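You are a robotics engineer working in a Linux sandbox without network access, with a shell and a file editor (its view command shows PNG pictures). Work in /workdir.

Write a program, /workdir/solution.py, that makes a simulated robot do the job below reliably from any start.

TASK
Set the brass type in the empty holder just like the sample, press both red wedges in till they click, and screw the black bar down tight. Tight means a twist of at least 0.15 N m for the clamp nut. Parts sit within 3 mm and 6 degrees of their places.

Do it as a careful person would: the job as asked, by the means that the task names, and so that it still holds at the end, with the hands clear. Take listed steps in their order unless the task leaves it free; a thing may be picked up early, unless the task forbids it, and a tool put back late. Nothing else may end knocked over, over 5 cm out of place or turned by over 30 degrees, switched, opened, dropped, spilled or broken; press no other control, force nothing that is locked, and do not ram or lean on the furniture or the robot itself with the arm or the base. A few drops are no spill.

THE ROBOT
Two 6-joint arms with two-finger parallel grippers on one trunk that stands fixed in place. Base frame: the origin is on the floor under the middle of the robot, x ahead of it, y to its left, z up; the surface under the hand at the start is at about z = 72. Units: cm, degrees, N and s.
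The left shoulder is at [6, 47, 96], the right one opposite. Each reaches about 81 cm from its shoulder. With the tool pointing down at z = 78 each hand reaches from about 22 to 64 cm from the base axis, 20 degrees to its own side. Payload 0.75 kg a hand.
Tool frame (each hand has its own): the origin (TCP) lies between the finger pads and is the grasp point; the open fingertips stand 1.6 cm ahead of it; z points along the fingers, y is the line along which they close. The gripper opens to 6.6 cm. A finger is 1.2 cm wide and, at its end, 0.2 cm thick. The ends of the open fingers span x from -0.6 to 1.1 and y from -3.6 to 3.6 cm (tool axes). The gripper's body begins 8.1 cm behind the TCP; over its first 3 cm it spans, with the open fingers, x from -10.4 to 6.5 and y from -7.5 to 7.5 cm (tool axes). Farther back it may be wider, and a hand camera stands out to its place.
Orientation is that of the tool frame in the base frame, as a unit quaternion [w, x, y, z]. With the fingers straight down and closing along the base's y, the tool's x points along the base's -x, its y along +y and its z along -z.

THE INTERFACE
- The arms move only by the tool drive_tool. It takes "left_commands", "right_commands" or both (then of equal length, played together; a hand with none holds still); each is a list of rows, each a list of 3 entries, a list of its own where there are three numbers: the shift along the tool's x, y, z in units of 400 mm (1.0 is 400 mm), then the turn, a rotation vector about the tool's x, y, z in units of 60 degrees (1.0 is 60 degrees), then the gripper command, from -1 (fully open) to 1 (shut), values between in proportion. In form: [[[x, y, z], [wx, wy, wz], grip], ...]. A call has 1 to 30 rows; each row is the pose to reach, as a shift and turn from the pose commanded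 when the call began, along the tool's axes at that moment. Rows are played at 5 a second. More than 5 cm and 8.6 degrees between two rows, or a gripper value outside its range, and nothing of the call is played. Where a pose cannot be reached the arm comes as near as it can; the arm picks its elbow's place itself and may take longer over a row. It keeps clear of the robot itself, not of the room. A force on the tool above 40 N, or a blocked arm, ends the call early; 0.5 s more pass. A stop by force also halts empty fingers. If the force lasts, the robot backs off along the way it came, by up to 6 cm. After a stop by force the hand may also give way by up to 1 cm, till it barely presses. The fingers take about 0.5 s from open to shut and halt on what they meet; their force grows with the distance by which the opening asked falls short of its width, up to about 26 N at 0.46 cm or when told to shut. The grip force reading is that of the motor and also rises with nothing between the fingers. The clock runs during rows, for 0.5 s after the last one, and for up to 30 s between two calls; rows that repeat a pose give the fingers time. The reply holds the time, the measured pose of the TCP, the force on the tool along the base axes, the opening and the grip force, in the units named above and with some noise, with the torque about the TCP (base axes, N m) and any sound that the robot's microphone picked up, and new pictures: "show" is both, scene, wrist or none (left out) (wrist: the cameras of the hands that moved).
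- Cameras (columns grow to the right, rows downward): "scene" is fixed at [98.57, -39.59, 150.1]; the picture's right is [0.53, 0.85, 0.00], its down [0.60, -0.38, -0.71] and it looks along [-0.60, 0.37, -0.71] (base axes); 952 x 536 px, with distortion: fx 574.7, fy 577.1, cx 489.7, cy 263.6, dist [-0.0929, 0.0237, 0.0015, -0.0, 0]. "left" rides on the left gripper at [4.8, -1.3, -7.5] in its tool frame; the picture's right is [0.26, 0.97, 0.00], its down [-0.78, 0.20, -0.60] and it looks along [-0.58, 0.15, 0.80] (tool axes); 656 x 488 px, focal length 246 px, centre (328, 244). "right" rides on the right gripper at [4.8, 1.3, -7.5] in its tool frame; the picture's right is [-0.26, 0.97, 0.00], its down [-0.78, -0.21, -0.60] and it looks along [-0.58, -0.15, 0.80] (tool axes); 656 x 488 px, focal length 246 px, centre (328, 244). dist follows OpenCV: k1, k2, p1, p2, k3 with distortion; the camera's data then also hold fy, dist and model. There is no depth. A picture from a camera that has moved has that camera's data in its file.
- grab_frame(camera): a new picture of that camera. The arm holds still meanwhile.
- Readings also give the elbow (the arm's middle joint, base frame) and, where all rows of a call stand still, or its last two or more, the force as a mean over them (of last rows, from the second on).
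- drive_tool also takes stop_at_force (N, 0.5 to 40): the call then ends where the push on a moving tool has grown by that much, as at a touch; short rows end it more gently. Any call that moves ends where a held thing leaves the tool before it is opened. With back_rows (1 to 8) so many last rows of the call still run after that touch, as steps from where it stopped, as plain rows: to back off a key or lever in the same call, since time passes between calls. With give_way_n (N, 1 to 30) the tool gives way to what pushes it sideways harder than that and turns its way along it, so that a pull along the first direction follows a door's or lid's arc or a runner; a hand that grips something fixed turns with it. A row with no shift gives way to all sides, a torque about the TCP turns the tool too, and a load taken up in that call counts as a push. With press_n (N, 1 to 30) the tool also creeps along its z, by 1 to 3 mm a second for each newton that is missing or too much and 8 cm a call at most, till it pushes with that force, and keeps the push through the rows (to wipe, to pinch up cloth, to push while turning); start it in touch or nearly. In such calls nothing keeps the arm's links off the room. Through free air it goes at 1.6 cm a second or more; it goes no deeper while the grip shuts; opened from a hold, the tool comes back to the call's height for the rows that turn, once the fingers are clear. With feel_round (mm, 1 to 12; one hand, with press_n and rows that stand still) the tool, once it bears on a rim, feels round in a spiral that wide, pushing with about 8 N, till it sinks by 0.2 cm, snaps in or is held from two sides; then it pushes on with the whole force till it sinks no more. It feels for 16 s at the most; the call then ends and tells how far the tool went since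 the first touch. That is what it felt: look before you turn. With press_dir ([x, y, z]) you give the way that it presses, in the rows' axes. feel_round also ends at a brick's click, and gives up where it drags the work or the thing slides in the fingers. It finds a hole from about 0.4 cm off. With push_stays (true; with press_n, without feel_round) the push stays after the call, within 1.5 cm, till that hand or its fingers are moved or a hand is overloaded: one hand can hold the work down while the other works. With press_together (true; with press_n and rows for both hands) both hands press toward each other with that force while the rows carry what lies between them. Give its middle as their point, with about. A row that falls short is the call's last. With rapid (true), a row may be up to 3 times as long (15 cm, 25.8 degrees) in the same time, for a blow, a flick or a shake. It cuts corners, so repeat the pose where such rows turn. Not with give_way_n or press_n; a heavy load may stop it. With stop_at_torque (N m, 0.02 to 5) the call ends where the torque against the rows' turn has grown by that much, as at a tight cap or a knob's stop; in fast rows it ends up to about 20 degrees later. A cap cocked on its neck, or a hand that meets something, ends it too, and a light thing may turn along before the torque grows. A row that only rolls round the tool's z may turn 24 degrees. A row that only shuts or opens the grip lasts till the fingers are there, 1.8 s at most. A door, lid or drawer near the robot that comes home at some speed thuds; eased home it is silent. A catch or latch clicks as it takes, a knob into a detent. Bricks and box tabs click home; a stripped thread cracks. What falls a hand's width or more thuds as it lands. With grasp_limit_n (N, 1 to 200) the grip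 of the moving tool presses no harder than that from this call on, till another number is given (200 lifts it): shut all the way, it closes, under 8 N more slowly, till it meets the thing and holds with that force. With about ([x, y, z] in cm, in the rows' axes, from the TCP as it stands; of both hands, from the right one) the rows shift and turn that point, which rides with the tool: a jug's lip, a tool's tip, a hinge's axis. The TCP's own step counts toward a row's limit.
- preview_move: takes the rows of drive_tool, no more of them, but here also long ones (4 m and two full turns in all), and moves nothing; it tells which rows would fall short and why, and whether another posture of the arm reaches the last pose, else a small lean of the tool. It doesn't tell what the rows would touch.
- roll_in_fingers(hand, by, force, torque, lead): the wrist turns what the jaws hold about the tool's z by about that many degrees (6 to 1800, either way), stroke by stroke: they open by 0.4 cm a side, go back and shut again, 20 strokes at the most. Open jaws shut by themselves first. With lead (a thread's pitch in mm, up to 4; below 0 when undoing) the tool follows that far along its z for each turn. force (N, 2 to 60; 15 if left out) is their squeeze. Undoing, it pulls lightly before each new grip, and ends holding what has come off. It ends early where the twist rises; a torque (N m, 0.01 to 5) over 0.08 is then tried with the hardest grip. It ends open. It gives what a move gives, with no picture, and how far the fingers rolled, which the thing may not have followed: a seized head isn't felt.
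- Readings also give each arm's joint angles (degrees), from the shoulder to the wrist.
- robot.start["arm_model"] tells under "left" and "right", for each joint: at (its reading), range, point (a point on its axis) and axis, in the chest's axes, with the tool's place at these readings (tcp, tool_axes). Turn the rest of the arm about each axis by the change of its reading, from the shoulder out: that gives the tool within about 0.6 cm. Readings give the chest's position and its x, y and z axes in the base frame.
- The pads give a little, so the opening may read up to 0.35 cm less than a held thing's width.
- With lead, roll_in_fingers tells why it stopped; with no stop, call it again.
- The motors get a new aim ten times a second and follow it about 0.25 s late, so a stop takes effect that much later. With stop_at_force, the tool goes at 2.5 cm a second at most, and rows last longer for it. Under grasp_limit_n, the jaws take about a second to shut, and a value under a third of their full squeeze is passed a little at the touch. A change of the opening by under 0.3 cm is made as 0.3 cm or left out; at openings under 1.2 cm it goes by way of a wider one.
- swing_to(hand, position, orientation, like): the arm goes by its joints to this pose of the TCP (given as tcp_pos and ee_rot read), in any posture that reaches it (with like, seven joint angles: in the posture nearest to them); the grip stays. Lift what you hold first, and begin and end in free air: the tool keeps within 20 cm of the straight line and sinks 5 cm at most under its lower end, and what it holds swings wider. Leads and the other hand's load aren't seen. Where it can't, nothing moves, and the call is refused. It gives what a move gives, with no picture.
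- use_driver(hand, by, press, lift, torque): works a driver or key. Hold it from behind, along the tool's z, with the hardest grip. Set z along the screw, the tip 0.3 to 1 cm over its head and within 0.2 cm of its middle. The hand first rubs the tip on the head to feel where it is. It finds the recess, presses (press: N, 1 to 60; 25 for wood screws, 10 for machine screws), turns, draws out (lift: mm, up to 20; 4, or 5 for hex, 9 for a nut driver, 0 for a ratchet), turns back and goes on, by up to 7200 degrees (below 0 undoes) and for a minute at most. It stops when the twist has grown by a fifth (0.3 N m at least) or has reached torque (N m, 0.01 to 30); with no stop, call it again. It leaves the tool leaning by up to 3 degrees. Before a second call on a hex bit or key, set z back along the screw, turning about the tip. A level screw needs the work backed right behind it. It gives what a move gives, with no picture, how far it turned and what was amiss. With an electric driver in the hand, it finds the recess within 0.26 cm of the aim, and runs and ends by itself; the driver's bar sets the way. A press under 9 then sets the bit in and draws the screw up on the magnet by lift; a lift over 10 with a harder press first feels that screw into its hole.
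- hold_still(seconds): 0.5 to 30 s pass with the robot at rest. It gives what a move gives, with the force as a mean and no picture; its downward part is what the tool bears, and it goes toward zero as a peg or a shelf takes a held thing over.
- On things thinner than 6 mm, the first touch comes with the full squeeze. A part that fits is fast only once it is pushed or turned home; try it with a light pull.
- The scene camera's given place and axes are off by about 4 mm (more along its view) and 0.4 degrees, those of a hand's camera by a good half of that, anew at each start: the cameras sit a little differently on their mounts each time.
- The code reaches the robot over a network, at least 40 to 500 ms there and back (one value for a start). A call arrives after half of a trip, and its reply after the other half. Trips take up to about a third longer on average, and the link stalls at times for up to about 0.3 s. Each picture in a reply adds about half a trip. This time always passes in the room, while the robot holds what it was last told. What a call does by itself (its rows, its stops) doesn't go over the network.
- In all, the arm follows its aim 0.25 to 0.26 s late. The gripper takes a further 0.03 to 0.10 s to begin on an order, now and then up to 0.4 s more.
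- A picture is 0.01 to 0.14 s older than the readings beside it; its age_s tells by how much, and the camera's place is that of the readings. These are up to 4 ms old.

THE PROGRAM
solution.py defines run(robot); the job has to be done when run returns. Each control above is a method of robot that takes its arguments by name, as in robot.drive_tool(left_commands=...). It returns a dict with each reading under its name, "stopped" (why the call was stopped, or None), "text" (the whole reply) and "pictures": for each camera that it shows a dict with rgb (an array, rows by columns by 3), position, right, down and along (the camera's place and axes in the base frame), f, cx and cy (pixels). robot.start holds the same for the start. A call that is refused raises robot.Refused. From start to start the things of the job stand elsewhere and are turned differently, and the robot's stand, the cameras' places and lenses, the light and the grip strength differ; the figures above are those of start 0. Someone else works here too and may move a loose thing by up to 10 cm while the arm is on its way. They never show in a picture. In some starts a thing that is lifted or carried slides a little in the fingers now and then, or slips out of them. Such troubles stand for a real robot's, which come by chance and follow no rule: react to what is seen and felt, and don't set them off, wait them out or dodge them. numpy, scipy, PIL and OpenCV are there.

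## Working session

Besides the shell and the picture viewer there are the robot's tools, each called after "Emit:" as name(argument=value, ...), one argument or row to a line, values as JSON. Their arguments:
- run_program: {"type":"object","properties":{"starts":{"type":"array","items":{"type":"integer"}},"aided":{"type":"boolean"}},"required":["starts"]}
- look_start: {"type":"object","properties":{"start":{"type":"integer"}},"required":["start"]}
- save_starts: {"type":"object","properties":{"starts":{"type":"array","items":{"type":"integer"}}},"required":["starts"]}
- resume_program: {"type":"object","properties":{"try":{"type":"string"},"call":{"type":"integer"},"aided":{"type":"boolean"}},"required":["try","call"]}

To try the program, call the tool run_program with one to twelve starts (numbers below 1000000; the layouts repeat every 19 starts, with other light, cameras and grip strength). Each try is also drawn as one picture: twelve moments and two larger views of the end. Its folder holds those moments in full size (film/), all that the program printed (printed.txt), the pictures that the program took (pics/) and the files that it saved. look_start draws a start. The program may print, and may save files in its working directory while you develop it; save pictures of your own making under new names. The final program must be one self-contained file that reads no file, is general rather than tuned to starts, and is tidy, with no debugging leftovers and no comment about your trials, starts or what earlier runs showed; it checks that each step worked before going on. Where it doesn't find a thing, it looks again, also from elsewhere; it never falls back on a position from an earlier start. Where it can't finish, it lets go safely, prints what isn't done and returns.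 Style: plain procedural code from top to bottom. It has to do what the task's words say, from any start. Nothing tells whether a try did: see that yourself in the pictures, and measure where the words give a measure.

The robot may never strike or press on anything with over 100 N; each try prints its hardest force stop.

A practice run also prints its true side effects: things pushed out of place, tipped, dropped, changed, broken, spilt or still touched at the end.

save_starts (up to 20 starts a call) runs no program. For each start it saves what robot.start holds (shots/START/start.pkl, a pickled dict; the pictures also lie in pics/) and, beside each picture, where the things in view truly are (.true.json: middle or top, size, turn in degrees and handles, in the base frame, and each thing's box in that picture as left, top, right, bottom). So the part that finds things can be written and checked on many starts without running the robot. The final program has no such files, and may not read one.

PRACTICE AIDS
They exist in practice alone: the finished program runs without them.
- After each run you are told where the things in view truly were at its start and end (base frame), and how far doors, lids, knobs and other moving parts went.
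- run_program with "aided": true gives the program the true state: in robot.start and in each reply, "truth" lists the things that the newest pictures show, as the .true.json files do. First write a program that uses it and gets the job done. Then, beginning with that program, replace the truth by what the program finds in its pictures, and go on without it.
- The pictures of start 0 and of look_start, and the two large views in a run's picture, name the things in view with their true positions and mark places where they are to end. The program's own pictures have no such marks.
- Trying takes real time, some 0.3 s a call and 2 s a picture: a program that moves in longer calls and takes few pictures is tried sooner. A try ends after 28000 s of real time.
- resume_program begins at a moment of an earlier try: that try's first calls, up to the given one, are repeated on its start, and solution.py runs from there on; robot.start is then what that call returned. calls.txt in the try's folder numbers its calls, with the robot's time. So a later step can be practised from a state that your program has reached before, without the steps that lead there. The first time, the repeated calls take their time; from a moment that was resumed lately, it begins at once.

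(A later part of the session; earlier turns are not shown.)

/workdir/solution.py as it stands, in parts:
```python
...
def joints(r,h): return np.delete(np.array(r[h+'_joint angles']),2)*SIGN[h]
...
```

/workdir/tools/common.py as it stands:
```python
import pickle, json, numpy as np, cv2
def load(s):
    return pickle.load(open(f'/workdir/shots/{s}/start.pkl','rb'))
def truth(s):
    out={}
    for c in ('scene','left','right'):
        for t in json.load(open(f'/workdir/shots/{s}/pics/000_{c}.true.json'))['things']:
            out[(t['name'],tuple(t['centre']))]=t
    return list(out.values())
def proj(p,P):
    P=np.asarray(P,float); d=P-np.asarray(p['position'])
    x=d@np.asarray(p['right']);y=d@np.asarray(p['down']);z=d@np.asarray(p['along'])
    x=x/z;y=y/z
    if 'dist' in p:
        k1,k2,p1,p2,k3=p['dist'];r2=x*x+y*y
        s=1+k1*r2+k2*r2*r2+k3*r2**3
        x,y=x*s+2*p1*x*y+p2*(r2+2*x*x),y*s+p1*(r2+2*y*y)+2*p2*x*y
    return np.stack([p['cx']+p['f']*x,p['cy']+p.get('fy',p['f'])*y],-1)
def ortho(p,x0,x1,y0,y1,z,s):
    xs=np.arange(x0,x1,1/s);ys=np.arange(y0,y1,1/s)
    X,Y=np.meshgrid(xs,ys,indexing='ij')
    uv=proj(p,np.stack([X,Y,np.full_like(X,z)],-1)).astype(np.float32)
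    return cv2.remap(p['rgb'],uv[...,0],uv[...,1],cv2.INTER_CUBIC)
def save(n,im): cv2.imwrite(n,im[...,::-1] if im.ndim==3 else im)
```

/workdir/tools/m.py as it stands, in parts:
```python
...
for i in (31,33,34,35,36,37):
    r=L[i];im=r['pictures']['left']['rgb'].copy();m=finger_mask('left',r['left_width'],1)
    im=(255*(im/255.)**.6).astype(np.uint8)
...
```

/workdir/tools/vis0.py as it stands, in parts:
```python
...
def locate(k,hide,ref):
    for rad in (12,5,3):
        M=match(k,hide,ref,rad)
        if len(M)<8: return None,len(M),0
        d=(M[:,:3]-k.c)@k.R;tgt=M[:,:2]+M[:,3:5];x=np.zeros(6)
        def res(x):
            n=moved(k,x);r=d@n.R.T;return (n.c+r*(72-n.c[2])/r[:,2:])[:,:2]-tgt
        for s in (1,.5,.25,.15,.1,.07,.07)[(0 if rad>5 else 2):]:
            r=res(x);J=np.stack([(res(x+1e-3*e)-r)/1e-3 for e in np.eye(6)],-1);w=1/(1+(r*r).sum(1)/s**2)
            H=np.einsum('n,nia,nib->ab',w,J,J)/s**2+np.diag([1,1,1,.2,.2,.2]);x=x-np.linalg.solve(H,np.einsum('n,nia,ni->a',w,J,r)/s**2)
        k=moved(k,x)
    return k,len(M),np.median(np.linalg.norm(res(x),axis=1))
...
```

View /workdir/v/m.png

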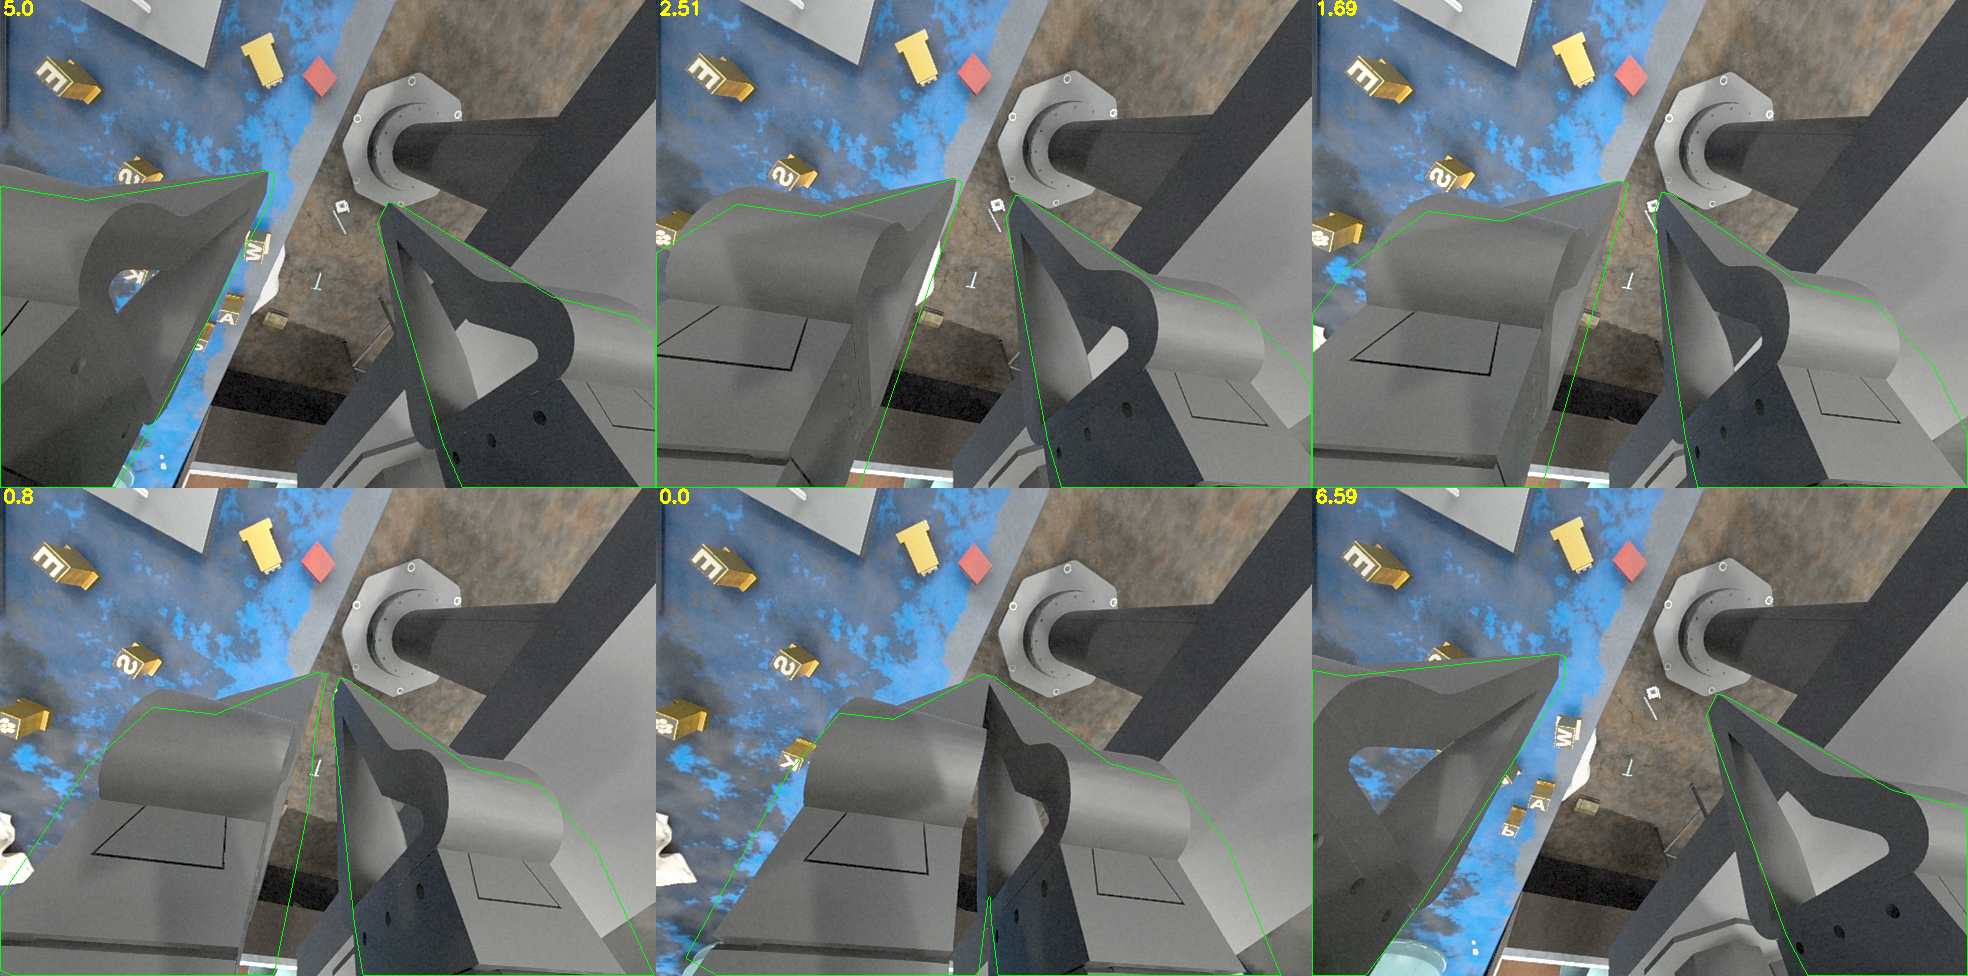

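```bash
mkdir -p /workdir/src /workdir/dev; cd /workdir; cat > src/10_geometry.py <<'E'
"""Sets the brass type like the sample, wedges both rows and screws the bar down.

Lengths are in cm and angles in degrees. Poses are 4 x 4 matrices in the holder's frame: its origin
lies on the table under the holder's middle, y runs along the channels toward the wedges, z is up.
"""
import itertools
from types import SimpleNamespace as Record

import cv2
import numpy as np
from scipy.spatial.transform import Rotation

state = Record()


class Trouble(Exception):
    """A step did not work out."""


# ---------------------------------------------------------------- poses

def frame(place=(0, 0, 0), axes=np.eye(3)):
    place, axes = np.asarray(place, float), np.asarray(axes, float)
    pose = np.zeros(np.broadcast_shapes(place.shape[:-1], axes.shape[:-2]) + (4, 4))
    pose[..., :3, :3], pose[..., :3, 3], pose[..., 3, 3] = axes, place, 1
    return pose


def shift(x=0., y=0., z=0.):
    return frame(np.stack(np.broadcast_arrays(x, y, z), -1))


def turn(axis, degrees):
    angle = np.radians(degrees)
    pose = np.zeros(np.shape(angle) + (4, 4))
    i, j = (axis + 1) % 3, (axis + 2) % 3
    pose[..., axis, axis] = pose[..., 3, 3] = 1
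    pose[..., i, i] = pose[..., j, j] = np.cos(angle)
    pose[..., j, i] = np.sin(angle)
    pose[..., i, j] = -np.sin(angle)
    return pose


def inverse(pose):
    axes = np.swapaxes(pose[..., :3, :3], -1, -2)
    return frame(-(axes @ pose[..., :3, 3:])[..., 0], axes)


def carry(pose, points):
    return np.asarray(points, float) @ pose[:3, :3].T + pose[:3, 3]


def nudged(pose, step):
    """The pose shifted by step[:3] and turned about its own origin by step[3:], in fixed axes."""
    step = np.array(step, float)
    axes = Rotation.from_rotvec(step[..., 3:], degrees=True).as_matrix() @ pose[..., :3, :3]
    return frame(pose[..., :3, 3] + step[..., :3], axes)


def gap(start, end):
    """The step that nudges start into end."""
    axes = end[..., :3, :3] @ np.swapaxes(start[..., :3, :3], -1, -2)
    return np.concatenate([end[..., :3, 3] - start[..., :3, 3],
                           Rotation.from_matrix(axes).as_rotvec(degrees=True)], -1)


def size(vector):
    return np.linalg.norm(vector, axis=-1)


def slopes(function, count):
    """A function's value at zero and its derivatives there, along a new last axis."""
    value = function(np.zeros(count))
    return value, np.stack([(function(1e-4 * unit) - value) / 1e-4 for unit in np.eye(count)], -1)

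E
cat > src/20_arm.py <<'E'

# ---------------------------------------------------------------- the arms

HANDS = ("left", "right")
SHOULDER = {"left": shift(6, 47, 96), "right": shift(6, -47, 96)}
JOINT_SIGN = {"left": np.array([-1, 1, 1, -1, 1, -1.]), "right": np.ones(6)}
UPPER_ARM, FOREARM, HAND_LENGTH, ELBOW_OFFSET = 30.594, 30.0, 19.974, 11.31
JOINT_LOW = np.array([-120, -95, 13, -120, 8, -171.])
JOINT_HIGH = np.array([120, 66, 160, 120, 122, 171.])
FULL_OPENING = 6.6
MASSES = np.array([1.0, 1.2, 0.45, -0.02])
SAG = np.array([0, .16, .1, 0, 0, 0])
FRICTION = np.array([.28, .7, .42, .25, .2, .2])
FRICTION_UNDER_LOAD = np.zeros(6)
STIFFNESS = np.array([43, 265, 227, 10.4, 37.1, 10.4]) * np.pi / 180


def arm_chain(q):
    """Joint axes, a point on each and the tool's pose, all from the shoulder."""
    q = np.asarray(q, float)
    waist = turn(2, q[..., 0])
    upper = waist @ turn(1, q[..., 1] + ELBOW_OFFSET - 90)
    fore = waist @ turn(1, q[..., 1] + q[..., 2] - 90)
    rolled = fore @ turn(0, q[..., 3])
    hand = rolled @ turn(1, q[..., 4])
    elbow = UPPER_ARM * upper[..., :3, 0]
    wrist = elbow + FOREARM * fore[..., :3, 0]
    axes = [waist[..., :3, 2], waist[..., :3, 1], waist[..., :3, 1], fore[..., :3, 0], rolled[..., :3, 1],
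            hand[..., :3, 0]]
    tool = frame(wrist + HAND_LENGTH * hand[..., :3, 0], (hand @ turn(0, q[..., 5]) @ turn(1, 90))[..., :3, :3])
    return np.stack(axes, -2), np.stack([0 * elbow, 0 * elbow, elbow, wrist, wrist, wrist], -2), tool


def arm_angles(tool):
    """Joint angles for a tool pose given from the shoulder; NaN where it is out of reach."""
    wrist = tool[..., :3, 3] - HAND_LENGTH * tool[..., :3, 2]
    span = size(wrist)
    pitch = np.arctan2(size(wrist[..., :2]), wrist[..., 2])
    with np.errstate(invalid="ignore"):
        upper = np.degrees(pitch - np.arccos((UPPER_ARM**2 + span**2 - FOREARM**2) / (2 * UPPER_ARM * span)))
        fore = np.degrees(pitch + np.arccos((FOREARM**2 + span**2 - UPPER_ARM**2) / (2 * FOREARM * span)))
    waist = np.degrees(np.arctan2(wrist[..., 1], wrist[..., 0]))
    m = turn(1, 90 - fore) @ turn(2, -waist) @ tool @ turn(1, -90)
    last = np.degrees([np.arctan2(m[..., 1, 0], -m[..., 2, 0]), np.arccos(np.clip(m[..., 0, 0], -1, 1)),
                       np.arctan2(m[..., 0, 1], m[..., 0, 2])])
    return np.stack([waist, upper - ELBOW_OFFSET, fore - upper + ELBOW_OFFSET, *last], -1)


def weight_levers(q):
    """Torque (N m) on each joint from 1 kg at the elbow, the wrist, the TCP and 1 m beside the TCP."""
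    axes, pivots, tool = arm_chain(q)
    points = np.stack([pivots[..., 2, :], pivots[..., 3, :], tool[..., :3, 3]], -2)
    arms = points[..., None, :, :] - pivots[..., :, None, :]
    arms[..., 3:, 0, :] = 0
    arms = np.concatenate([arms, 100 * tool[..., None, None, :3, 0] + 0 * arms[..., :1, :]], -2)
    return .0981 * (arms[..., 0] * axes[..., None, 1] - arms[..., 1] * axes[..., None, 0])


def weight_torques(hand, q):
    return weight_levers(q) @ (MASSES + [0, 0, state.load[hand], 0])


def jacobian(q, point):
    """Motion (cm, degrees) of a point fixed in the tool, per degree of each joint, in base axes."""
    axes, pivots, tool = arm_chain(q)
    return np.vstack([np.radians(np.cross(axes, carry(tool, point) - pivots)).T, axes.T])


def tool_pose(hand, q, model=None):
    """Where the tool truly is when the joints read q."""
    arm = (model or state.model).arms[hand]
    return arm.shoulder @ arm_chain(q + arm.offset + arm.flex * weight_torques(hand, q))[2]


def joints_for(hand, tool):
    """What the joints read when the tool truly has this pose."""
    arm = state.model.arms[hand]
    q = arm_angles(inverse(arm.shoulder) @ tool) - arm.offset
    return q - arm.flex * weight_torques(hand, q - arm.flex * weight_torques(hand, q))


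def joint_room(q):
    """Degrees left to the nearest joint limit; negative where the pose is out of reach."""
    return np.nan_to_num(np.minimum(q - JOINT_LOW, JOINT_HIGH - q).min(-1), nan=-99)


def take_readings(reply):
    state.reply = reply
    for hand in HANDS:
        q = np.delete(reply[hand + "_joint angles"], 2) * JOINT_SIGN[hand]
        w, x, y, z = reply[hand + "_ee_rot"]
        read = frame(reply[hand + "_tcp_pos"], Rotation.from_quat([x, y, z, w]).as_matrix())
        miss = gap(SHOULDER[hand] @ arm_chain(q)[2], read)
        weights = np.array([100, 100, 100, 15, 15, 15.])
        slope = jacobian(q, (0, 0, 0)) * weights[:, None]
        state.joints[hand] = q + np.linalg.solve(slope.T @ slope + 900 * np.eye(6), slope.T @ (miss * weights))
        state.opening[hand] = reply[hand + "_width"]


def play(hand, aims, **options):
    """Sends joint aims to an arm, one a row. Tells whether all of them were played."""
    poses, last = [], state.aim[hand]
    for aim in aims:
        step = gap(*arm_chain([last, aim])[2])
        count = int(max(size(step[:3]) / 4.8, size(step[3:]) / 8.3)) + 1
        poses += list(np.linspace(last, aim, count + 1)[1:])
        last = aim
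    for first in range(0, len(poses), 30):
        part = np.array(poses[first:first + 30])
        steps = gap(np.eye(4), inverse(arm_chain(state.aim[hand])[2]) @ arm_chain(part)[2])
        grip = float(np.clip(1 - 2 * state.asked[hand] / FULL_OPENING, -1, 1))
        rows = [[(step[:3] / 40).tolist(), (step[3:] / 60).tolist(), grip] for step in steps]
        reply = state.robot.drive_tool(**{hand + "_commands": rows}, **options)
        take_readings(reply)
        state.aim[hand] = part[-1]
        if reply["stopped"] or "out of reach" in reply["text"]:
            reset_aim(hand)
            return False
    return True


def reset_aim(hand):
    """Makes the robot's commanded pose a known one again, without moving the arm."""
    q = state.joints[hand]
    state.aim[hand] = q - SAG * weight_torques(hand, q)
    pose = SHOULDER[hand] @ arm_chain(state.aim[hand])[2]
    orientation = np.roll(Rotation.from_matrix(pose[:3, :3]).as_quat(), 1)
    take_readings(state.robot.swing_to(hand=hand, position=pose[:3, 3].tolist(), orientation=orientation.tolist()))


def aims_for(hand, path):
    """Aims that lead the soft joints along a path of readings, against sag and friction."""
    load = weight_torques(hand, path)
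    sag, friction = SAG * load, FRICTION + FRICTION_UNDER_LOAD * abs(load)
    last = state.joints[hand]
    lead = np.clip((state.aim[hand] - last + sag[0]) / friction[0], -1, 1)
    aims = []
    for q, down, drag in zip(path, sag, friction):
        lead = np.clip(lead + (q - last) / .03, -1, 1)
        aims.append(q - down + lead * drag)
        last = q
    return np.array(aims)


def follow(hand, corners, speed=20., rest=1, **options):
    """Moves through joint readings at a speed (cm/s), easing in and out."""
    corners = np.vstack([state.joints[hand], corners])
    fine = np.vstack([np.linspace(a, b, 8, endpoint=False) for a, b in zip(corners, corners[1:])] + [corners[-1]])
    tools = arm_chain(fine)[2]
    steps = gap(tools[:-1], tools[1:])
    rows = np.r_[0, np.cumsum(np.maximum(size(steps[:, :3]) * 5 / speed, size(steps[:, 3:]) / 7.6) + 1e-6)]
    count = int(rows[-1] + 2)
    pace = np.cumsum(np.minimum(1, np.minimum(np.arange(1, count + 1) / 2, np.arange(count, 0, -1) / 3)))
    path = np.stack([np.interp(pace / pace[-1] * rows[-1], rows, column) for column in fine.T], -1)
    aims = aims_for(hand, path)
    return play(hand, list(aims) + [aims[-1]] * rest, **options)


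def settle(hand, tool, point=(0, 0, 0), within=.05, tries=5):
    """Creeps up on a tool pose till a point of the tool is within reach of its place."""
    goal = joints_for(hand, tool)
    weights = np.array([1, 1, 1, .1, .1, .1])
    for attempt in range(tries + 1):
        q = state.joints[hand]
        slope = jacobian(q, point) * weights[:, None]
        miss = slope @ (goal - q)
        if size(miss[:3]) < within and size(miss[3:]) < 2 * within or attempt == tries:
            return size(miss[:3])
        step = goal - q
        for joint in np.argsort(abs(step) * size(slope.T)):
            rest = np.where((np.arange(6) == joint) | (step == 0), 0, 1.)
            trial = np.linalg.lstsq(slope * rest, miss, rcond=1e-3)[0] * rest
            if size(miss - slope @ trial) < .4 * within:
                step = trial
        load = weight_torques(hand, q)
        way = np.sign(step)
        lead = state.aim[hand] - q
        needed = -SAG * load + .85 * way * (FRICTION + FRICTION_UNDER_LOAD * abs(load))
        lead = np.where(way * (needed - lead) > 0, needed, lead)
        play(hand, [q + step + lead] * 2)

E
cat > src/30_camera.py <<'E'

# ---------------------------------------------------------------- cameras and edges

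MOUNT = {"left": frame((4.765, -1.275, -7.44), Rotation.from_matrix(
             np.transpose([[.2553, .9669, 0], [-.7757, .2047, -.597], [-.577, .1525, .8024]])).as_matrix()),
         "right": frame((4.765, 1.275, -7.44), Rotation.from_matrix(
             np.transpose([[-.2553, .9669, 0], [-.7757, -.2047, -.597], [-.577, -.1525, .8024]])).as_matrix())}
# A finger's cross-sections: height along the tool, its span in x, and its span outward from the opening.
FINGER = np.array([[1.75, -.35, .8, -.1, .2], [-2.7, -.8, 1.65, .3, 1.75], [-3.9, -1, 2.4, .4, 2.4],
                   [-4.7, -1.1, 2.65, .5, 2.7], [-5.7, -1.2, 2.55, .5, 2.7], [-7, -1.2, 2.1, .5, 2.7]])


def finger_corners(opening, side):
    return np.array([[(x, side * (y + opening / 2), z) for x, y in ((x0, y0), (x1, y0), (x1, y1), (x0, y1))]
                     for z, x0, x1, y0, y1 in FINGER])


def make_view(picture, hand=None):
    view = Record(hand=hand, image=picture["rgb"].astype(np.float32), dist=picture.get("dist"),
                  focal=np.array([picture["f"], picture.get("fy", picture["f"])]),
                  centre=np.array([picture["cx"], picture["cy"]]) - .5)
    view.hidden = np.zeros(view.image.shape[:2], np.uint8)
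    if hand is None:
        axes = np.transpose([picture["right"], picture["down"], picture["along"]])
        view.pose = frame(picture["position"], Rotation.from_matrix(axes).as_matrix())
        return view
    view.joints, view.opening = state.joints[hand], state.opening[hand]
    view.pose = state.model.arms[hand].mount
    for side in (-1, 1):
        rings = project(view, finger_corners(view.opening, side)).clip(-3000, 3000).astype(np.int32)
        for pair in zip(rings, rings[1:]):
            cv2.fillConvexPoly(view.hidden, cv2.convexHull(np.vstack(pair)), 1)
    view.hidden = cv2.dilate(view.hidden, np.ones((9, 9), np.uint8))
    view.pose = tool_pose(hand, view.joints) @ view.pose
    return view


def snap(hand):
    reply = state.robot.grab_frame(camera=hand)
    take_readings(reply)
    return make_view(reply["pictures"][hand], hand)


def project(view, points, pose=None):
    pose = view.pose if pose is None else pose
    seen = (points - pose[:3, 3]) @ pose[:3, :3]
    flat = seen[..., :2] / np.maximum(seen[..., 2:], .05)
    if view.dist is not None:
        k1, k2, p1, p2, _ = view.dist
        x, y = flat[..., :1], flat[..., 1:]
        r2 = np.minimum(x * x + y * y, 3)
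        flat = flat * (1 + k1 * r2 + k2 * r2 * r2) + np.concatenate(
            [2 * p1 * x * y + p2 * (r2 + 2 * x * x), p1 * (r2 + 2 * y * y) + 2 * p2 * x * y], -1)
    return flat * view.focal + view.centre


def sample(image, pixels):
    pixels = np.asarray(pixels, np.float32)
    return cv2.remap(image, pixels[..., 0], pixels[..., 1], cv2.INTER_LINEAR)


def in_sight(view, pixels, margin=4):
    height, width = view.hidden.shape
    inside = np.clip(pixels, margin, [width - 1 - margin, height - 1 - margin])
    whole = inside.round().astype(int)
    return (inside == pixels).all(-1) & (view.hidden[whole[..., 1], whole[..., 0]] == 0)


def on_plane(pose, rays, height=0.):
    rays = rays @ pose[:3, :3].T
    return pose[:3, 3] + rays * (height - pose[2, 3]) / rays[..., 2:]


def box(pose, low, high):
    """A solid box: the pose of its middle and its half sizes."""
    return pose @ frame(np.add(low, high) / 2), np.subtract(high, low) / 2


def behind(eye, points, boxes, margin=-.01):
    """Which points are hidden from the eye by any of the boxes."""
    hidden = np.zeros(len(points), bool)
    for pose, half in boxes:
        start = (eye - pose[:3, 3]) @ pose[:3, :3]
        ray = (points - eye) @ pose[:3, :3] + 1e-9
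        a, b = (-half - margin - start) / ray, (half + margin - start) / ray
        enter, leave = np.minimum(a, b).max(1), np.maximum(a, b).min(1)
        hidden |= (enter < leave) & (enter < 1) & (leave > 0)
    return hidden


def edge_points(corners, colour, spacing=.25, closed=True):
    """Rows of point, direction and the colour that grows toward the left, along a line of corners."""
    corners = np.array(corners, float)
    rows = []
    for a, b in list(zip(corners, np.roll(corners, -1, 0)))[:None if closed else -1]:
        count = max(1, int(size(b - a) / spacing))
        for share in (np.arange(count) + .5) / count:
            rows.append([*(a + share * (b - a)), *((b - a) / size(b - a)), *colour])
    return np.array(rows)


def rectangle(x0, x1, y0, y1, z):
    return [(x0, y0, z), (x1, y0, z), (x1, y1, z), (x0, y1, z)]


STEP, LINE, ANY = 0, 1, 2


def find_edges(view, pose, edges, reach):
    """Searches across each edge. Gives its pixel, the normal there and the strength found."""
    points = carry(pose, edges[:, :3])
    pixels = project(view, points)
    along = project(view, points + .01 * edges[:, 3:6] @ pose[:3, :3].T) - pixels
    along /= size(along)[:, None] + 1e-9
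    normal = along[:, ::-1] * [1, -1]
    offsets = np.arange(-reach - 1.5, reach + 1.6, .5)
    line = pixels[:, None] + offsets[None, :, None] * normal[:, None]
    colours = sum(sample(view.image, line + side * along[:, None]) for side in (-1.5, -.5, .5, 1.5)) / 4
    profile = (colours * edges[:, None, 6:9]).sum(-1)
    kind = edges[:, 9:]
    strength = np.select([kind == STEP, kind == LINE],
                         [profile[:, 4:] - profile[:, :-4], profile[:, 4:] + profile[:, :-4] - 2 * profile[:, 2:-2]],
                         size((colours[:, 4:] - colours[:, :-4]) * edges[:, None, 6:9]))
    offsets = offsets[2:-2]
    inner = strength[:, 1:-1]
    peaks = (inner >= strength[:, :-2]) & (inner >= strength[:, 2:])
    best = (peaks * np.sqrt(inner.clip(0)) * np.exp(-.5 * (offsets[1:-1] / reach)**2)).argmax(1) + 1
    a, b, c = (strength[np.arange(len(best)), best + i] for i in (-1, 0, 1))
    found = pixels + (offsets[best] + .25 * np.clip((a - c) / (a - 2 * b + c - 1e-6), -2, 2))[:, None] * normal
    return found, normal, np.where((b >= a) & (b >= c) & in_sight(view, found), b, 0)

E
cat > src/40_calibrate.py <<'E'

# ---------------------------------------------------------------- finding the holder, calibrating the arms

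TABLE_HEIGHT = 72.
HOLDER_X, HOLDER_Y, RIM, FLOOR = 4.8, 12.03, 1.82, 1.2
ROW_X, CHANNEL_HALF, CHANNEL_END = 2.54, 1.46, 6.96
STUD_Y, STUD_RADIUS, STUD_TOP = 10.5, .3, 4.3
MAP_SCALE = 5
MAP = np.stack(np.meshgrid(np.arange(-26, 26, 1 / MAP_SCALE), np.arange(-55, 60, 1 / MAP_SCALE), 0.,
                           indexing="ij"), -1)[:, :, 0]
# Spreads of what is unknown: the holder's place, the scene camera, and for each arm the joint
# offsets, the joints' flex, the camera's mount and the shoulder.
SPREAD = np.r_[3, 3, .2, .05, .05, 3, .5, .5, .6, .4, .4, .4,
               np.tile(np.r_[[3] * 6, .01, .1, .2, 1, 1, 1, [.15] * 3, [.3] * 3, [.1] * 3, [.15] * 3], 2)]
POSE_NOISE = np.array([.06, .06, .05, .2, .2, .2])


def holder_boxes(pose=np.eye(4)):
    inner, outer = ROW_X - CHANNEL_HALF, ROW_X + CHANNEL_HALF
    spans = [((-HOLDER_X, -HOLDER_Y, 0), (HOLDER_X, HOLDER_Y, FLOOR)), ((-inner, -HOLDER_Y, 0), (inner, HOLDER_Y, RIM))]
    for side in (-1, 1):
        x0, x1 = sorted((side * outer, side * HOLDER_X))
        y0, y1 = sorted((side * CHANNEL_END, side * HOLDER_Y))
        spans += [((x0, -HOLDER_Y, 0), (x1, HOLDER_Y, RIM)), ((-HOLDER_X, y0, 0), (HOLDER_X, y1, RIM)),
                  ((-STUD_RADIUS, side * STUD_Y - STUD_RADIUS, 0), (STUD_RADIUS, side * STUD_Y + STUD_RADIUS, STUD_TOP))]
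    return [box(pose, *span) for span in spans]


def holder_edges(eye):
    """The holder's outline, its channels and the red marks, as they show from the eye."""
    edges = [edge_points(rectangle(-HOLDER_X, HOLDER_X, -HOLDER_Y, HOLDER_Y, RIM), (1, 0, 0, STEP))]
    for x in (-ROW_X, ROW_X):
        top, bottom = (rectangle(x - CHANNEL_HALF, x + CHANNEL_HALF, -CHANNEL_END, CHANNEL_END, z) for z in (RIM, FLOOR))
        facing = [eye[1] + CHANNEL_END, x + CHANNEL_HALF - eye[0], CHANNEL_END - eye[1], eye[0] - x + CHANNEL_HALF]
        for i, ahead in enumerate(facing):
            pair = [i, (i + 1) % 4]
            if ahead * (RIM - FLOOR) / (eye[2] - RIM)**2 > .012:
                edges.append(edge_points(np.array(top)[pair], (-1, 0, 0, STEP), closed=False))
                if i != 2:
                    edges.append(edge_points(np.array(bottom)[pair], (1, 0, 0, STEP), closed=False))
            elif ahead < 0 and i != 2:
                edges.append(edge_points(np.array(top)[pair], (1, 0, 0, LINE), closed=False))
        edges.append(edge_points(np.roll(rectangle(x - 1, x + 1, 5.4, 6.9, FLOOR), 1, 0), (1, -1, 0, STEP), closed=False))
    return np.vstack(edges)


def build_model(values):
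    site = inverse(nudged(state.site, values[:6]))
    model = Record(scene=site @ nudged(state.scene_given, values[6:12]), arms={})
    for hand, own in zip(HANDS, values[12:].reshape(2, -1)):
        model.arms[hand] = Record(offset=own[:6], flex=own[6:12], mount=nudged(MOUNT[hand], own[12:18]),
                                  shoulder=site @ nudged(SHOULDER[hand], own[18:24]))
    return model


def spot_holder(scene):
    """The holder's pose in the base frame: a bright plate with two red marks at one end."""
    x, y = np.meshgrid(np.arange(-7, 7.1, .25), np.arange(-14, 14.1, .25), indexing="ij")
    plate = ((abs(x) < HOLDER_X) & (abs(y) < HOLDER_Y)).astype(np.float32)
    marks = cv2.GaussianBlur(((abs(abs(x) - ROW_X) < 1) & (abs(y - 6.15) < .75)).astype(np.float32), (0, 0), 1.5)
    grid = np.stack(np.meshgrid(np.arange(-35, 35, .25), np.arange(-50, 50, .25), RIM - .3, indexing="ij"), -1)[:, :, 0]
    best = (0, None)
    for yaw in range(-24, 25, 3):
        around = shift(50, 0, TABLE_HEIGHT) @ turn(2, yaw)
        red, green, _ = cv2.split(sample(scene.image, project(scene, carry(around, grid))))
        score = cv2.matchTemplate(np.minimum(red, 140), plate, cv2.TM_CCOEFF_NORMED).clip(0)
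        score *= cv2.matchTemplate((red - green).clip(0), marks, cv2.TM_CCOEFF_NORMED).clip(0)
        i, j = np.unravel_index(score.argmax(), score.shape)
        if score[i, j] > best[0]:
            best = (score[i, j], around @ shift(*grid[i + x.shape[0] // 2, j + x.shape[1] // 2, :2]))
    return best


def table_texture(view):
    """The table's paint as seen from above, and where it shows."""
    pixels = project(view, MAP)
    red, green, blue = cv2.split(sample(cv2.GaussianBlur(view.image, (0, 0), 1.3) if view.hand else view.image, pixels))
    eye = view.pose[:3, 3]
    shows = in_sight(view, pixels) & (blue > red - 2) & (red < 150) & (blue > green - 5) & (size(MAP - eye) < 3.2 * eye[2])
    shows = cv2.erode(shows.astype(np.float32), np.ones((3, 3)))
    paint = np.log(blue + 25) - .6 * np.log(red + 25)
    fine, coarse = (cv2.GaussianBlur(paint * shows, (0, 0), s) / (cv2.GaussianBlur(shows, (0, 0), s) + 1e-3) for s in (.7, 4))
    return (fine - coarse) * shows, shows


def match_texture(view, reference, reach, half=12):
    """Pairs of table points: where the view puts a patch of paint, and where the scene camera does."""
    paint, shows = table_texture(view)
    cover = cv2.blur(shows * reference[1], (2 * half + 1,) * 2)
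    edge, pairs = half + reach, []
    for i, j in itertools.product(range(edge, paint.shape[0] - edge, 8), range(edge, paint.shape[1] - edge, 8)):
        patch = paint[i - half:i + half + 1, j - half:j + half + 1]
        if cover[i, j] < .6 or patch.std() < .01:
            continue
        score = cv2.matchTemplate(reference[0][i - edge:i + edge + 1, j - edge:j + edge + 1], patch, cv2.TM_CCORR_NORMED)
        a, b = np.unravel_index(score.argmax(), score.shape)
        if score[a, b] > .5 and 0 < min(a, b) and max(a, b) < 2 * reach:
            step = [index - reach + .5 * (low - high) / (low - 2 * score[a, b] + high - 1e-9)
                    for index, (low, _, high) in ((a, score[a - 1:a + 2, b]), (b, score[a, b - 1:b + 2]))]
            pairs.append((MAP[i, j], MAP[i, j] + np.r_[step, 0] / MAP_SCALE))
    return np.reshape(pairs, (-1, 2, 3))


def sight_camera(view, rounds, others=()):
    """Moves a view's pose to fit the table's paint and the holder's edges, and keeps that evidence."""
    scene = state.scene
    reference = table_texture(scene)
    for paint_reach, edge_reach in rounds:
        pairs = match_texture(view, reference, paint_reach) if paint_reach else np.zeros((0, 2, 3))
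        rays, scene_rays = carry(inverse(view.pose), pairs[:, 0]), carry(inverse(scene.pose), pairs[:, 1])
        edges = holder_edges(view.pose[:3, 3])
        edges = edges[~behind(view.pose[:3, 3], edges[:, :3], holder_boxes() + list(others))]
        found, normal, strength = find_edges(view, np.eye(4), edges, max(edge_reach, 1))
        good = (strength > 10) & (edge_reach > 0)

        def misses(step):
            pose = nudged(view.pose, step[:6])
            paint = on_plane(pose, rays) - on_plane(nudged(scene.pose, step[6:]), scene_rays)
            across = ((project(view, edges[good, :3], pose) - found[good]) * normal[good]).sum(1)
            return np.r_[paint[:, :2].ravel() / .07, across / .4]

        for tolerance in (16, 8, 4, 2, 1, 1, 1)[0 if paint_reach > 6 else 2:]:
            miss, slope = slopes(misses, 12)
            weight = .25 / (1 + (miss / tolerance)**2)
            info, pull = slope.T @ (slope * weight[:, None]), slope.T @ (weight * miss)
            step = -np.linalg.solve(info[:6, :6] + np.diag([2, 2, 2, 1, 1, 1]), pull[:6])
            view.pose = nudged(view.pose, step)
    agreeing = int((abs(miss) < 2).sum())
    if agreeing < 40 or agreeing < .5 * len(miss):
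        return False
    noise = np.zeros((12, 12))
    if view.hand:
        swing = np.eye(6)
        swing[:3, 3:] = np.radians(np.cross(np.eye(3), -10 * view.pose[:3, 2])).T
        noise[:6, :6] = swing @ np.diag(POSE_NOISE**2) @ swing.T
    blur = np.linalg.inv(np.eye(12) + info @ noise)
    state.evidence.append(Record(hand=view.hand, joints=getattr(view, "joints", None), pose=view.pose, scene=scene.pose,
                                 info=blur @ info, pull=blur @ (pull + info[:, :6] @ step)))
    return True


def calibrate():
    """Fits the arms' errors, the cameras' errors and the holder's place to all the evidence."""
    evidence = state.evidence
    seen, scenes = np.array([e.pose for e in evidence]), np.array([e.scene for e in evidence])
    info, pull = np.array([e.info for e in evidence]), np.array([e.pull for e in evidence])

    def misses(step):
        model = build_model(state.values + step * SPREAD)
        poses = np.tile(model.scene, (len(evidence), 1, 1))
        for hand in HANDS:
            own = [i for i, e in enumerate(evidence) if e.hand == hand]
            if own:
                poses[own] = tool_pose(hand, np.array([evidence[i].joints for i in own]), model) @ model.arms[hand].mount
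        return np.hstack([gap(seen, poses), gap(scenes, model.scene)])

    for softness in (1e6, 100, 30):
        miss, slope = slopes(misses, len(SPREAD))
        strain = np.einsum("nij,nj->ni", info, miss)
        weight = 1 / (1 + (strain * miss).sum(1) / softness)
        normal = np.einsum("n,nia,nib->ab", weight, slope, info @ slope) + np.eye(len(SPREAD))
        push = np.einsum("n,nia,ni->a", weight, slope, strain + pull) + state.values / SPREAD
        state.values = state.values - np.linalg.solve(normal, push) * SPREAD
    state.model = build_model(state.values)
    state.scene.pose = state.model.scene
    return miss


def begin(robot):
    vars(state).clear()
    state.robot, state.evidence = robot, []
    state.joints, state.opening, state.aim = {}, {}, {}
    state.load, state.asked = dict.fromkeys(HANDS, 0.), dict.fromkeys(HANDS, FULL_OPENING)
    take_readings(robot.start)
    state.scene = make_view(robot.start["pictures"]["scene"])
    state.scene_given = state.scene.pose
    score, state.site = spot_holder(state.scene)
    state.values = np.zeros(len(SPREAD))
    state.model = build_model(state.values)
    state.scene.pose = state.model.scene
    sight_camera(state.scene, ((0, 4), (0, 2), (0, 2)))
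    calibrate()
    return score

E
cat > build.py <<'E'
import sys,glob
parts=sorted(glob.glob('/workdir/src/*.py'))
text=''.join(open(p).read() for p in parts)
open('/workdir/dev/core.py','w').write(text)
for extra in sys.argv[1:]: text+='\n'+open(extra).read()
if len(sys.argv)>1: open('/workdir/solution.py','w').write(text)
E
python build.py; cat > dev/t1.py <<'E'
import sys,time; sys.path[:0]=['/workdir/dev','/workdir/tools']
from core import *; import core
from common import load,save
for s in range(19):
    t=time.time();r=load(s);sc=begin(Record(start=r));site=nudged(state.site,state.values[:6])
    out=[]
    for h in HANDS:
        v=make_view(r['pictures'][h],h);p0=v.pose
        ok=sight_camera(v,((22,0),(5,0),(3,3)));out.append((ok,gap(p0,v.pose).round(1).tolist()))
    print(s,round(sc,2),site[:2,3].round(2),gap(np.eye(4),site)[5].round(2),len(state.evidence),out,round(time.time()-t,1))
E
python dev/t1.py
```

```text
0 0.56 [52.   -0.57] -0.18 3 [(True, [-0.1, 1.1, 0.9, -4.2, 1.9, 0.1]), (True, [-1.0, 0.9, 0.1, 2.1, -1.3, -0.2])] 1.1
1 0.82 [47.41 -1.34] 0.07 3 [(True, [-0.2, -0.5, -0.0, -0.2, -1.3, -0.4]), (True, [-0.1, -0.1, -0.5, -2.6, -2.0, 1.3])] 1.1
2 0.71 [52.77 -0.85] -0.34 3 [(True, [0.5, 0.1, -0.6, 1.5, -2.7, -3.1]), (True, [-0.2, 0.6, -0.4, -0.6, -2.8, 1.4])] 0.9
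3 0.87 [56.98 -5.75] 0.23 3 [(True, [-0.3, 0.3, -0.4, -1.9, 0.3, 1.0]), (True, [0.3, -0.6, 0.8, -2.0, 3.6, -1.3])] 0.9
4 0.72 [48.25  4.69] -0.35 3 [(True, [0.9, 1.2, 0.7, -5.0, 1.9, 0.3]), (True, [0.9, 0.9, 0.2, 0.7, 1.3, -3.0])] 1.0
5 0.85 [53.    4.08] -0.01 3 [(True, [0.4, -0.3, 0.5, -0.5, -0.1, 1.5]), (True, [0.1, 0.7, -0.4, 0.1, -2.2, 1.2])] 1.1
6 0.62 [47.32  3.77] -0.17 3 [(True, [0.3, 0.0, 0.2, -3.4, 0.8, 0.1]), (True, [-1.0, 0.6, 0.6, 1.3, -2.7, -2.1])] 1.0
7 0.65 [ 44.73 -31.22] -0.15 3 [(True, [-0.2, -0.7, 0.4, -3.1, -0.0, 3.9]), (True, [-0.2, 0.0, -0.2, -1.5, -1.2, -3.2])] 0.9
8 0.68 [43.02 -1.4 ] 0.42 3 [(True, [0.3, -0.5, 0.1, -2.5, 0.4, -1.1]), (True, [0.6, -0.1, -0.3, -2.6, -1.3, -0.2])] 1.0
9 0.75 [58.44 -6.64] -0.05 3 [(True, [1.4, -0.6, 0.1, -0.0, -0.4, -1.1]), (True, [1.2, -0.3, 0.2, -1.1, -1.0, 0.3])] 1.0
10 0.68 [48.25  3.58] 0.31 3 [(True, [1.3, -0.4, -0.0, 0.9, 1.6, 1.9]), (True, [1.5, -1.7, 0.9, 0.3, 3.7, 4.5])] 0.9
11 0.5 [42.22 -1.12] 0.04 3 [(True, [-0.2, -0.1, 0.2, -1.8, 0.7, 2.3]), (True, [-0.3, -0.1, -0.2, -3.4, -1.4, 2.7])] 1.0
12 0.74 [52.56 -0.85] -0.14 3 [(True, [1.1, 0.3, 0.2, -1.5, 5.0, 3.7]), (True, [-0.5, 0.5, 0.3, 2.4, -0.8, 0.8])] 1.0
13 0.45 [57.53 -5.98] -0.19 3 [(True, [0.0, -0.2, 0.1, 0.4, -0.2, 4.9]), (True, [-0.0, 0.3, -0.2, -0.7, -1.2, 4.3])] 0.9
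14 0.72 [57.83 -0.75] 0.24 3 [(True, [0.2, 0.0, 0.2, 1.2, -1.3, 0.5]), (True, [0.1, -0.2, 0.5, 1.4, 1.2, 1.1])] 0.8
15 0.71 [47.79  3.72] 0.23 3 [(True, [0.1, -0.2, -0.5, 0.9, -3.0, -2.4]), (True, [-0.2, -0.0, -0.4, -0.2, -3.6, 2.2])] 1.0
16 0.81 [57.6  -1.24] -0.23 3 [(True, [0.4, 0.1, 0.3, -1.5, 1.7, 0.2]), (True, [-0.4, -0.2, 0.3, 2.2, 0.7, 1.9])] 1.0
17 0.65 [52.86 -1.18] 0.11 3 [(True, [0.5, -0.8, -0.5, 2.7, -2.1, 0.1]), (True, [0.4, 0.2, 0.4, 1.2, 0.5, -3.8])] 0.9
18 0.84 [58.39 -6.38] 0.02 3 [(True, [1.1, 0.4, -0.0, 2.8, 0.2, -1.2]), (True, [1.0, -0.0, -0.1, -1.5, -0.9, -1.8])] 0.9
```

```bash
cd /workdir; python - <<'E'
import re
p='src/40_calibrate.py';s=open(p).read()
s=s.replace("""        red, green, _ = cv2.split(sample(scene.image, project(scene, carry(around, grid))))
        score = cv2.matchTemplate(np.minimum(red, 140), plate, cv2.TM_CCOEFF_NORMED).clip(0)
        score *= cv2.matchTemplate((red - green).clip(0), marks, cv2.TM_CCOEFF_NORMED).clip(0)""","""        colours = sample(scene.image, project(scene, carry(around, grid)))
        score = cv2.matchTemplate(colours.min(-1).clip(0, 130), plate, cv2.TM_CCOEFF_NORMED).clip(0)
        score *= cv2.matchTemplate((colours[..., 0] - colours[..., 2] - 15).clip(0), marks, cv2.TM_CCOEFF_NORMED).clip(0)**.5""")
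open(p,'w').write(s)
E
python build.py; python dev/t1.py | cut -c1-40
cat > dev/harness.py <<'E'

# ================= dev harness
import pickle, time, traceback, os, sys
LOG = []
class Spy:
    def __init__(self, robot):
        self.r = robot; self.start = robot.start; self.Refused = robot.Refused; self.n = 0; self.tag = ''
    def __getattr__(self, name):
        def call(**kw):
            r = getattr(self.r, name)(**kw); self.n += 1
            e = {k: v for k, v in r.items() if k != 'pictures'}
            e['pictures'] = {c: {k: (cv2.imencode('.png', v, [cv2.IMWRITE_PNG_COMPRESSION, 1])[1] if k == 'rgb' else v) for k, v in p.items()} for c, p in (r.get('pictures') or {}).items()}
            e.update(name=name, n=self.n, tag=self.tag, kw={k: v for k, v in kw.items() if not k.endswith('commands')},
                     moved=[k[:-9] for k in kw if k.endswith('commands')], rows=max([len(v) for k, v in kw.items() if k.endswith('commands')] + [0]),
                     aim0=dict(state.aim), values=state.values.copy(), load=dict(state.load), asked=dict(state.asked))
            if LOG: LOG[-1]['aim'] = dict(state.aim)
            LOG.append(e); return r
        return call
def say(*a):
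    with open('say.txt', 'a') as f: print('%4d %6.1f' % (state.robot.n, state.reply['clock']), *[np.round(x, 2) if isinstance(x, (np.ndarray, float)) else x for x in a], file=f)
def dump():
    if LOG: LOG[-1]['aim'] = dict(state.aim)
    keep = {k: v for k, v in vars(state).items() if k not in ('robot',)}
    pickle.dump((LOG, keep), open('log.pkl', 'wb'))
def checkpoint(name):
    keep = {k: v for k, v in vars(state).items() if k not in ('robot',)}
    pickle.dump(keep, open('cp_%s.pkl' % name, 'wb')); say('checkpoint', name)
def restore(robot, path):
    vars(state).update(pickle.load(open(path, 'rb'))); state.robot = robot; take_readings(robot.start)
def run(robot):
    np.set_printoptions(linewidth=200, suppress=True)
    try: main(Spy(robot))
    except Exception:
        print(traceback.format_exc()[-900:])
    finally: dump()
E
cat > dev/e1.py <<'E'
def hand_axes(azimuth, tilt, roll):
    return turn(2, azimuth) @ turn(1, -tilt) @ turn(1, 180) @ turn(2, roll)
def view_joints(hand, target, dist, rng, n=3000):
    T = hand_axes(rng.uniform(-180, 180, n), rng.uniform(0, 42, n), rng.uniform(-180, 180, n))
    ray = state.model.arms[hand].mount[:3, :3] @ np.array([0, -.5, 1]); ray /= size(ray)
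    local = state.model.arms[hand].mount[:3, 3] + ray * dist
    T[:, :3, 3] = target - T[:, :3, :3] @ local
    q = joints_for(hand, T); ok = (joint_room(q) > 4) & ((T[:, :3, :3] @ ray)[:, 2] < -.9) & (q[:, 4] < 112)
    ok &= (q[:, 2] > 22)
    return q[ok]
def high_move(hand, q):
    q0 = state.joints[hand]; Q = np.linspace(q0, q, 12); T = tool_pose(hand, Q)
    body = np.array([[0, 0, 1.8], [-11.4, 0, -10], [6.5, 7.5, -8], [6.5, -7.5, -8], [-4, 7.5, -8], [-4, -7.5, -8]])
    for k in range(1, 11):
        while carry(tool_pose(hand, Q[k]), body)[:, 2].min() < 8.: Q[k, 1] -= .5
    follow(hand, Q[1:], speed=22., rest=2)
def main(robot):
    begin(robot); rng = np.random.default_rng(1)
    for h in HANDS:
        reset_aim(h)
        v = make_view(robot.start['pictures'][h], h); say(h, sight_camera(v, ((22, 0), (5, 0), (3, 3))))
    calibrate()
    for h, ys in (('right', (-5, -30, -15, -28, -8, 0, -20, -10)), ('left', (5, 35, 20, 30, 10, 0, 22, 8))):
        if h == 'right': high_move('left', np.array([10, -30, 110, 0, 90, 0.]))
        else: high_move('right', np.array([10, -30, 110, 0, 90, 0.]))
        for i, y in enumerate(ys):
            robot.tag = 'view'
            Q = view_joints(h, [(0, -8, -10, 0, 4, -2, -6, -8)[i], y, 0], 24 if i < 4 else 20, rng)
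            if not len(Q): continue
            q = Q[np.argsort(abs(Q - state.joints[h]).max(1))[int(len(Q) * .4)]]
            high_move(h, q); say('move err', state.joints[h] - q)
            v = snap(h); p0 = v.pose; ok = sight_camera(v, ((8, 0), (3, 3), (3, 2))); say(h, ok, gap(p0, v.pose)); calibrate()
            robot.tag = 'fine'
            T = tool_pose(h, state.joints[h])
            for k in range(2):
                T = nudged(T, np.r_[rng.normal(0, .25, 3), rng.normal(0, .5, 3)]); n = robot.n
                e = settle(h, T); say('settle', robot.n - n, e, gap(T, tool_pose(h, state.joints[h])))
            robot.tag = 'line'
            T = shift(0, 0, -1) @ T; follow(h, [joints_for(h, T)], speed=3.); say('down', gap(T, tool_pose(h, state.joints[h])))
    say(state.values[:12]); say(state.values[12:36]); say(state.values[36:])
E
python build.py dev/harness.py dev/e1.py
```

```text
0 0.63 [51.97 -0.61] -0.12 3 [(True, [-0
1 0.8 [47.41 -1.34] 0.07 3 [(True, [-0.2
2 0.67 [52.79 -0.88] -0.28 3 [(True, [0.
3 0.87 [56.98 -5.75] 0.23 3 [(True, [-0.
4 0.67 [48.25  4.69] -0.35 3 [(True, [0.
5 0.85 [53.    4.08] -0.01 3 [(True, [0.
6 0.68 [47.32  3.77] -0.17 3 [(True, [0.
7 0.58 [42.24 -1.08] -0.17 3 [(True, [-0
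8 0.65 [43.02 -1.4 ] 0.42 3 [(True, [0.3
9 0.74 [58.43 -6.65] -0.05 3 [(True, [1.
10 0.65 [48.25  3.58] 0.31 3 [(True, [1.
11 0.54 [42.23 -1.12] 0.04 3 [(True, [-0
12 0.75 [52.56 -0.85] -0.14 3 [(True, [1
13 0.6 [57.53 -5.98] -0.19 3 [(True, [0.
14 0.7 [57.79 -0.79] 0.31 3 [(True, [0.1
15 0.7 [47.78  3.72] 0.23 3 [(True, [0.1
16 0.78 [57.6  -1.24] -0.23 3 [(True, [0
17 0.73 [52.86 -1.18] 0.11 3 [(True, [0.
18 0.84 [58.39 -6.39] 0.02 3 [(True, [1.
```

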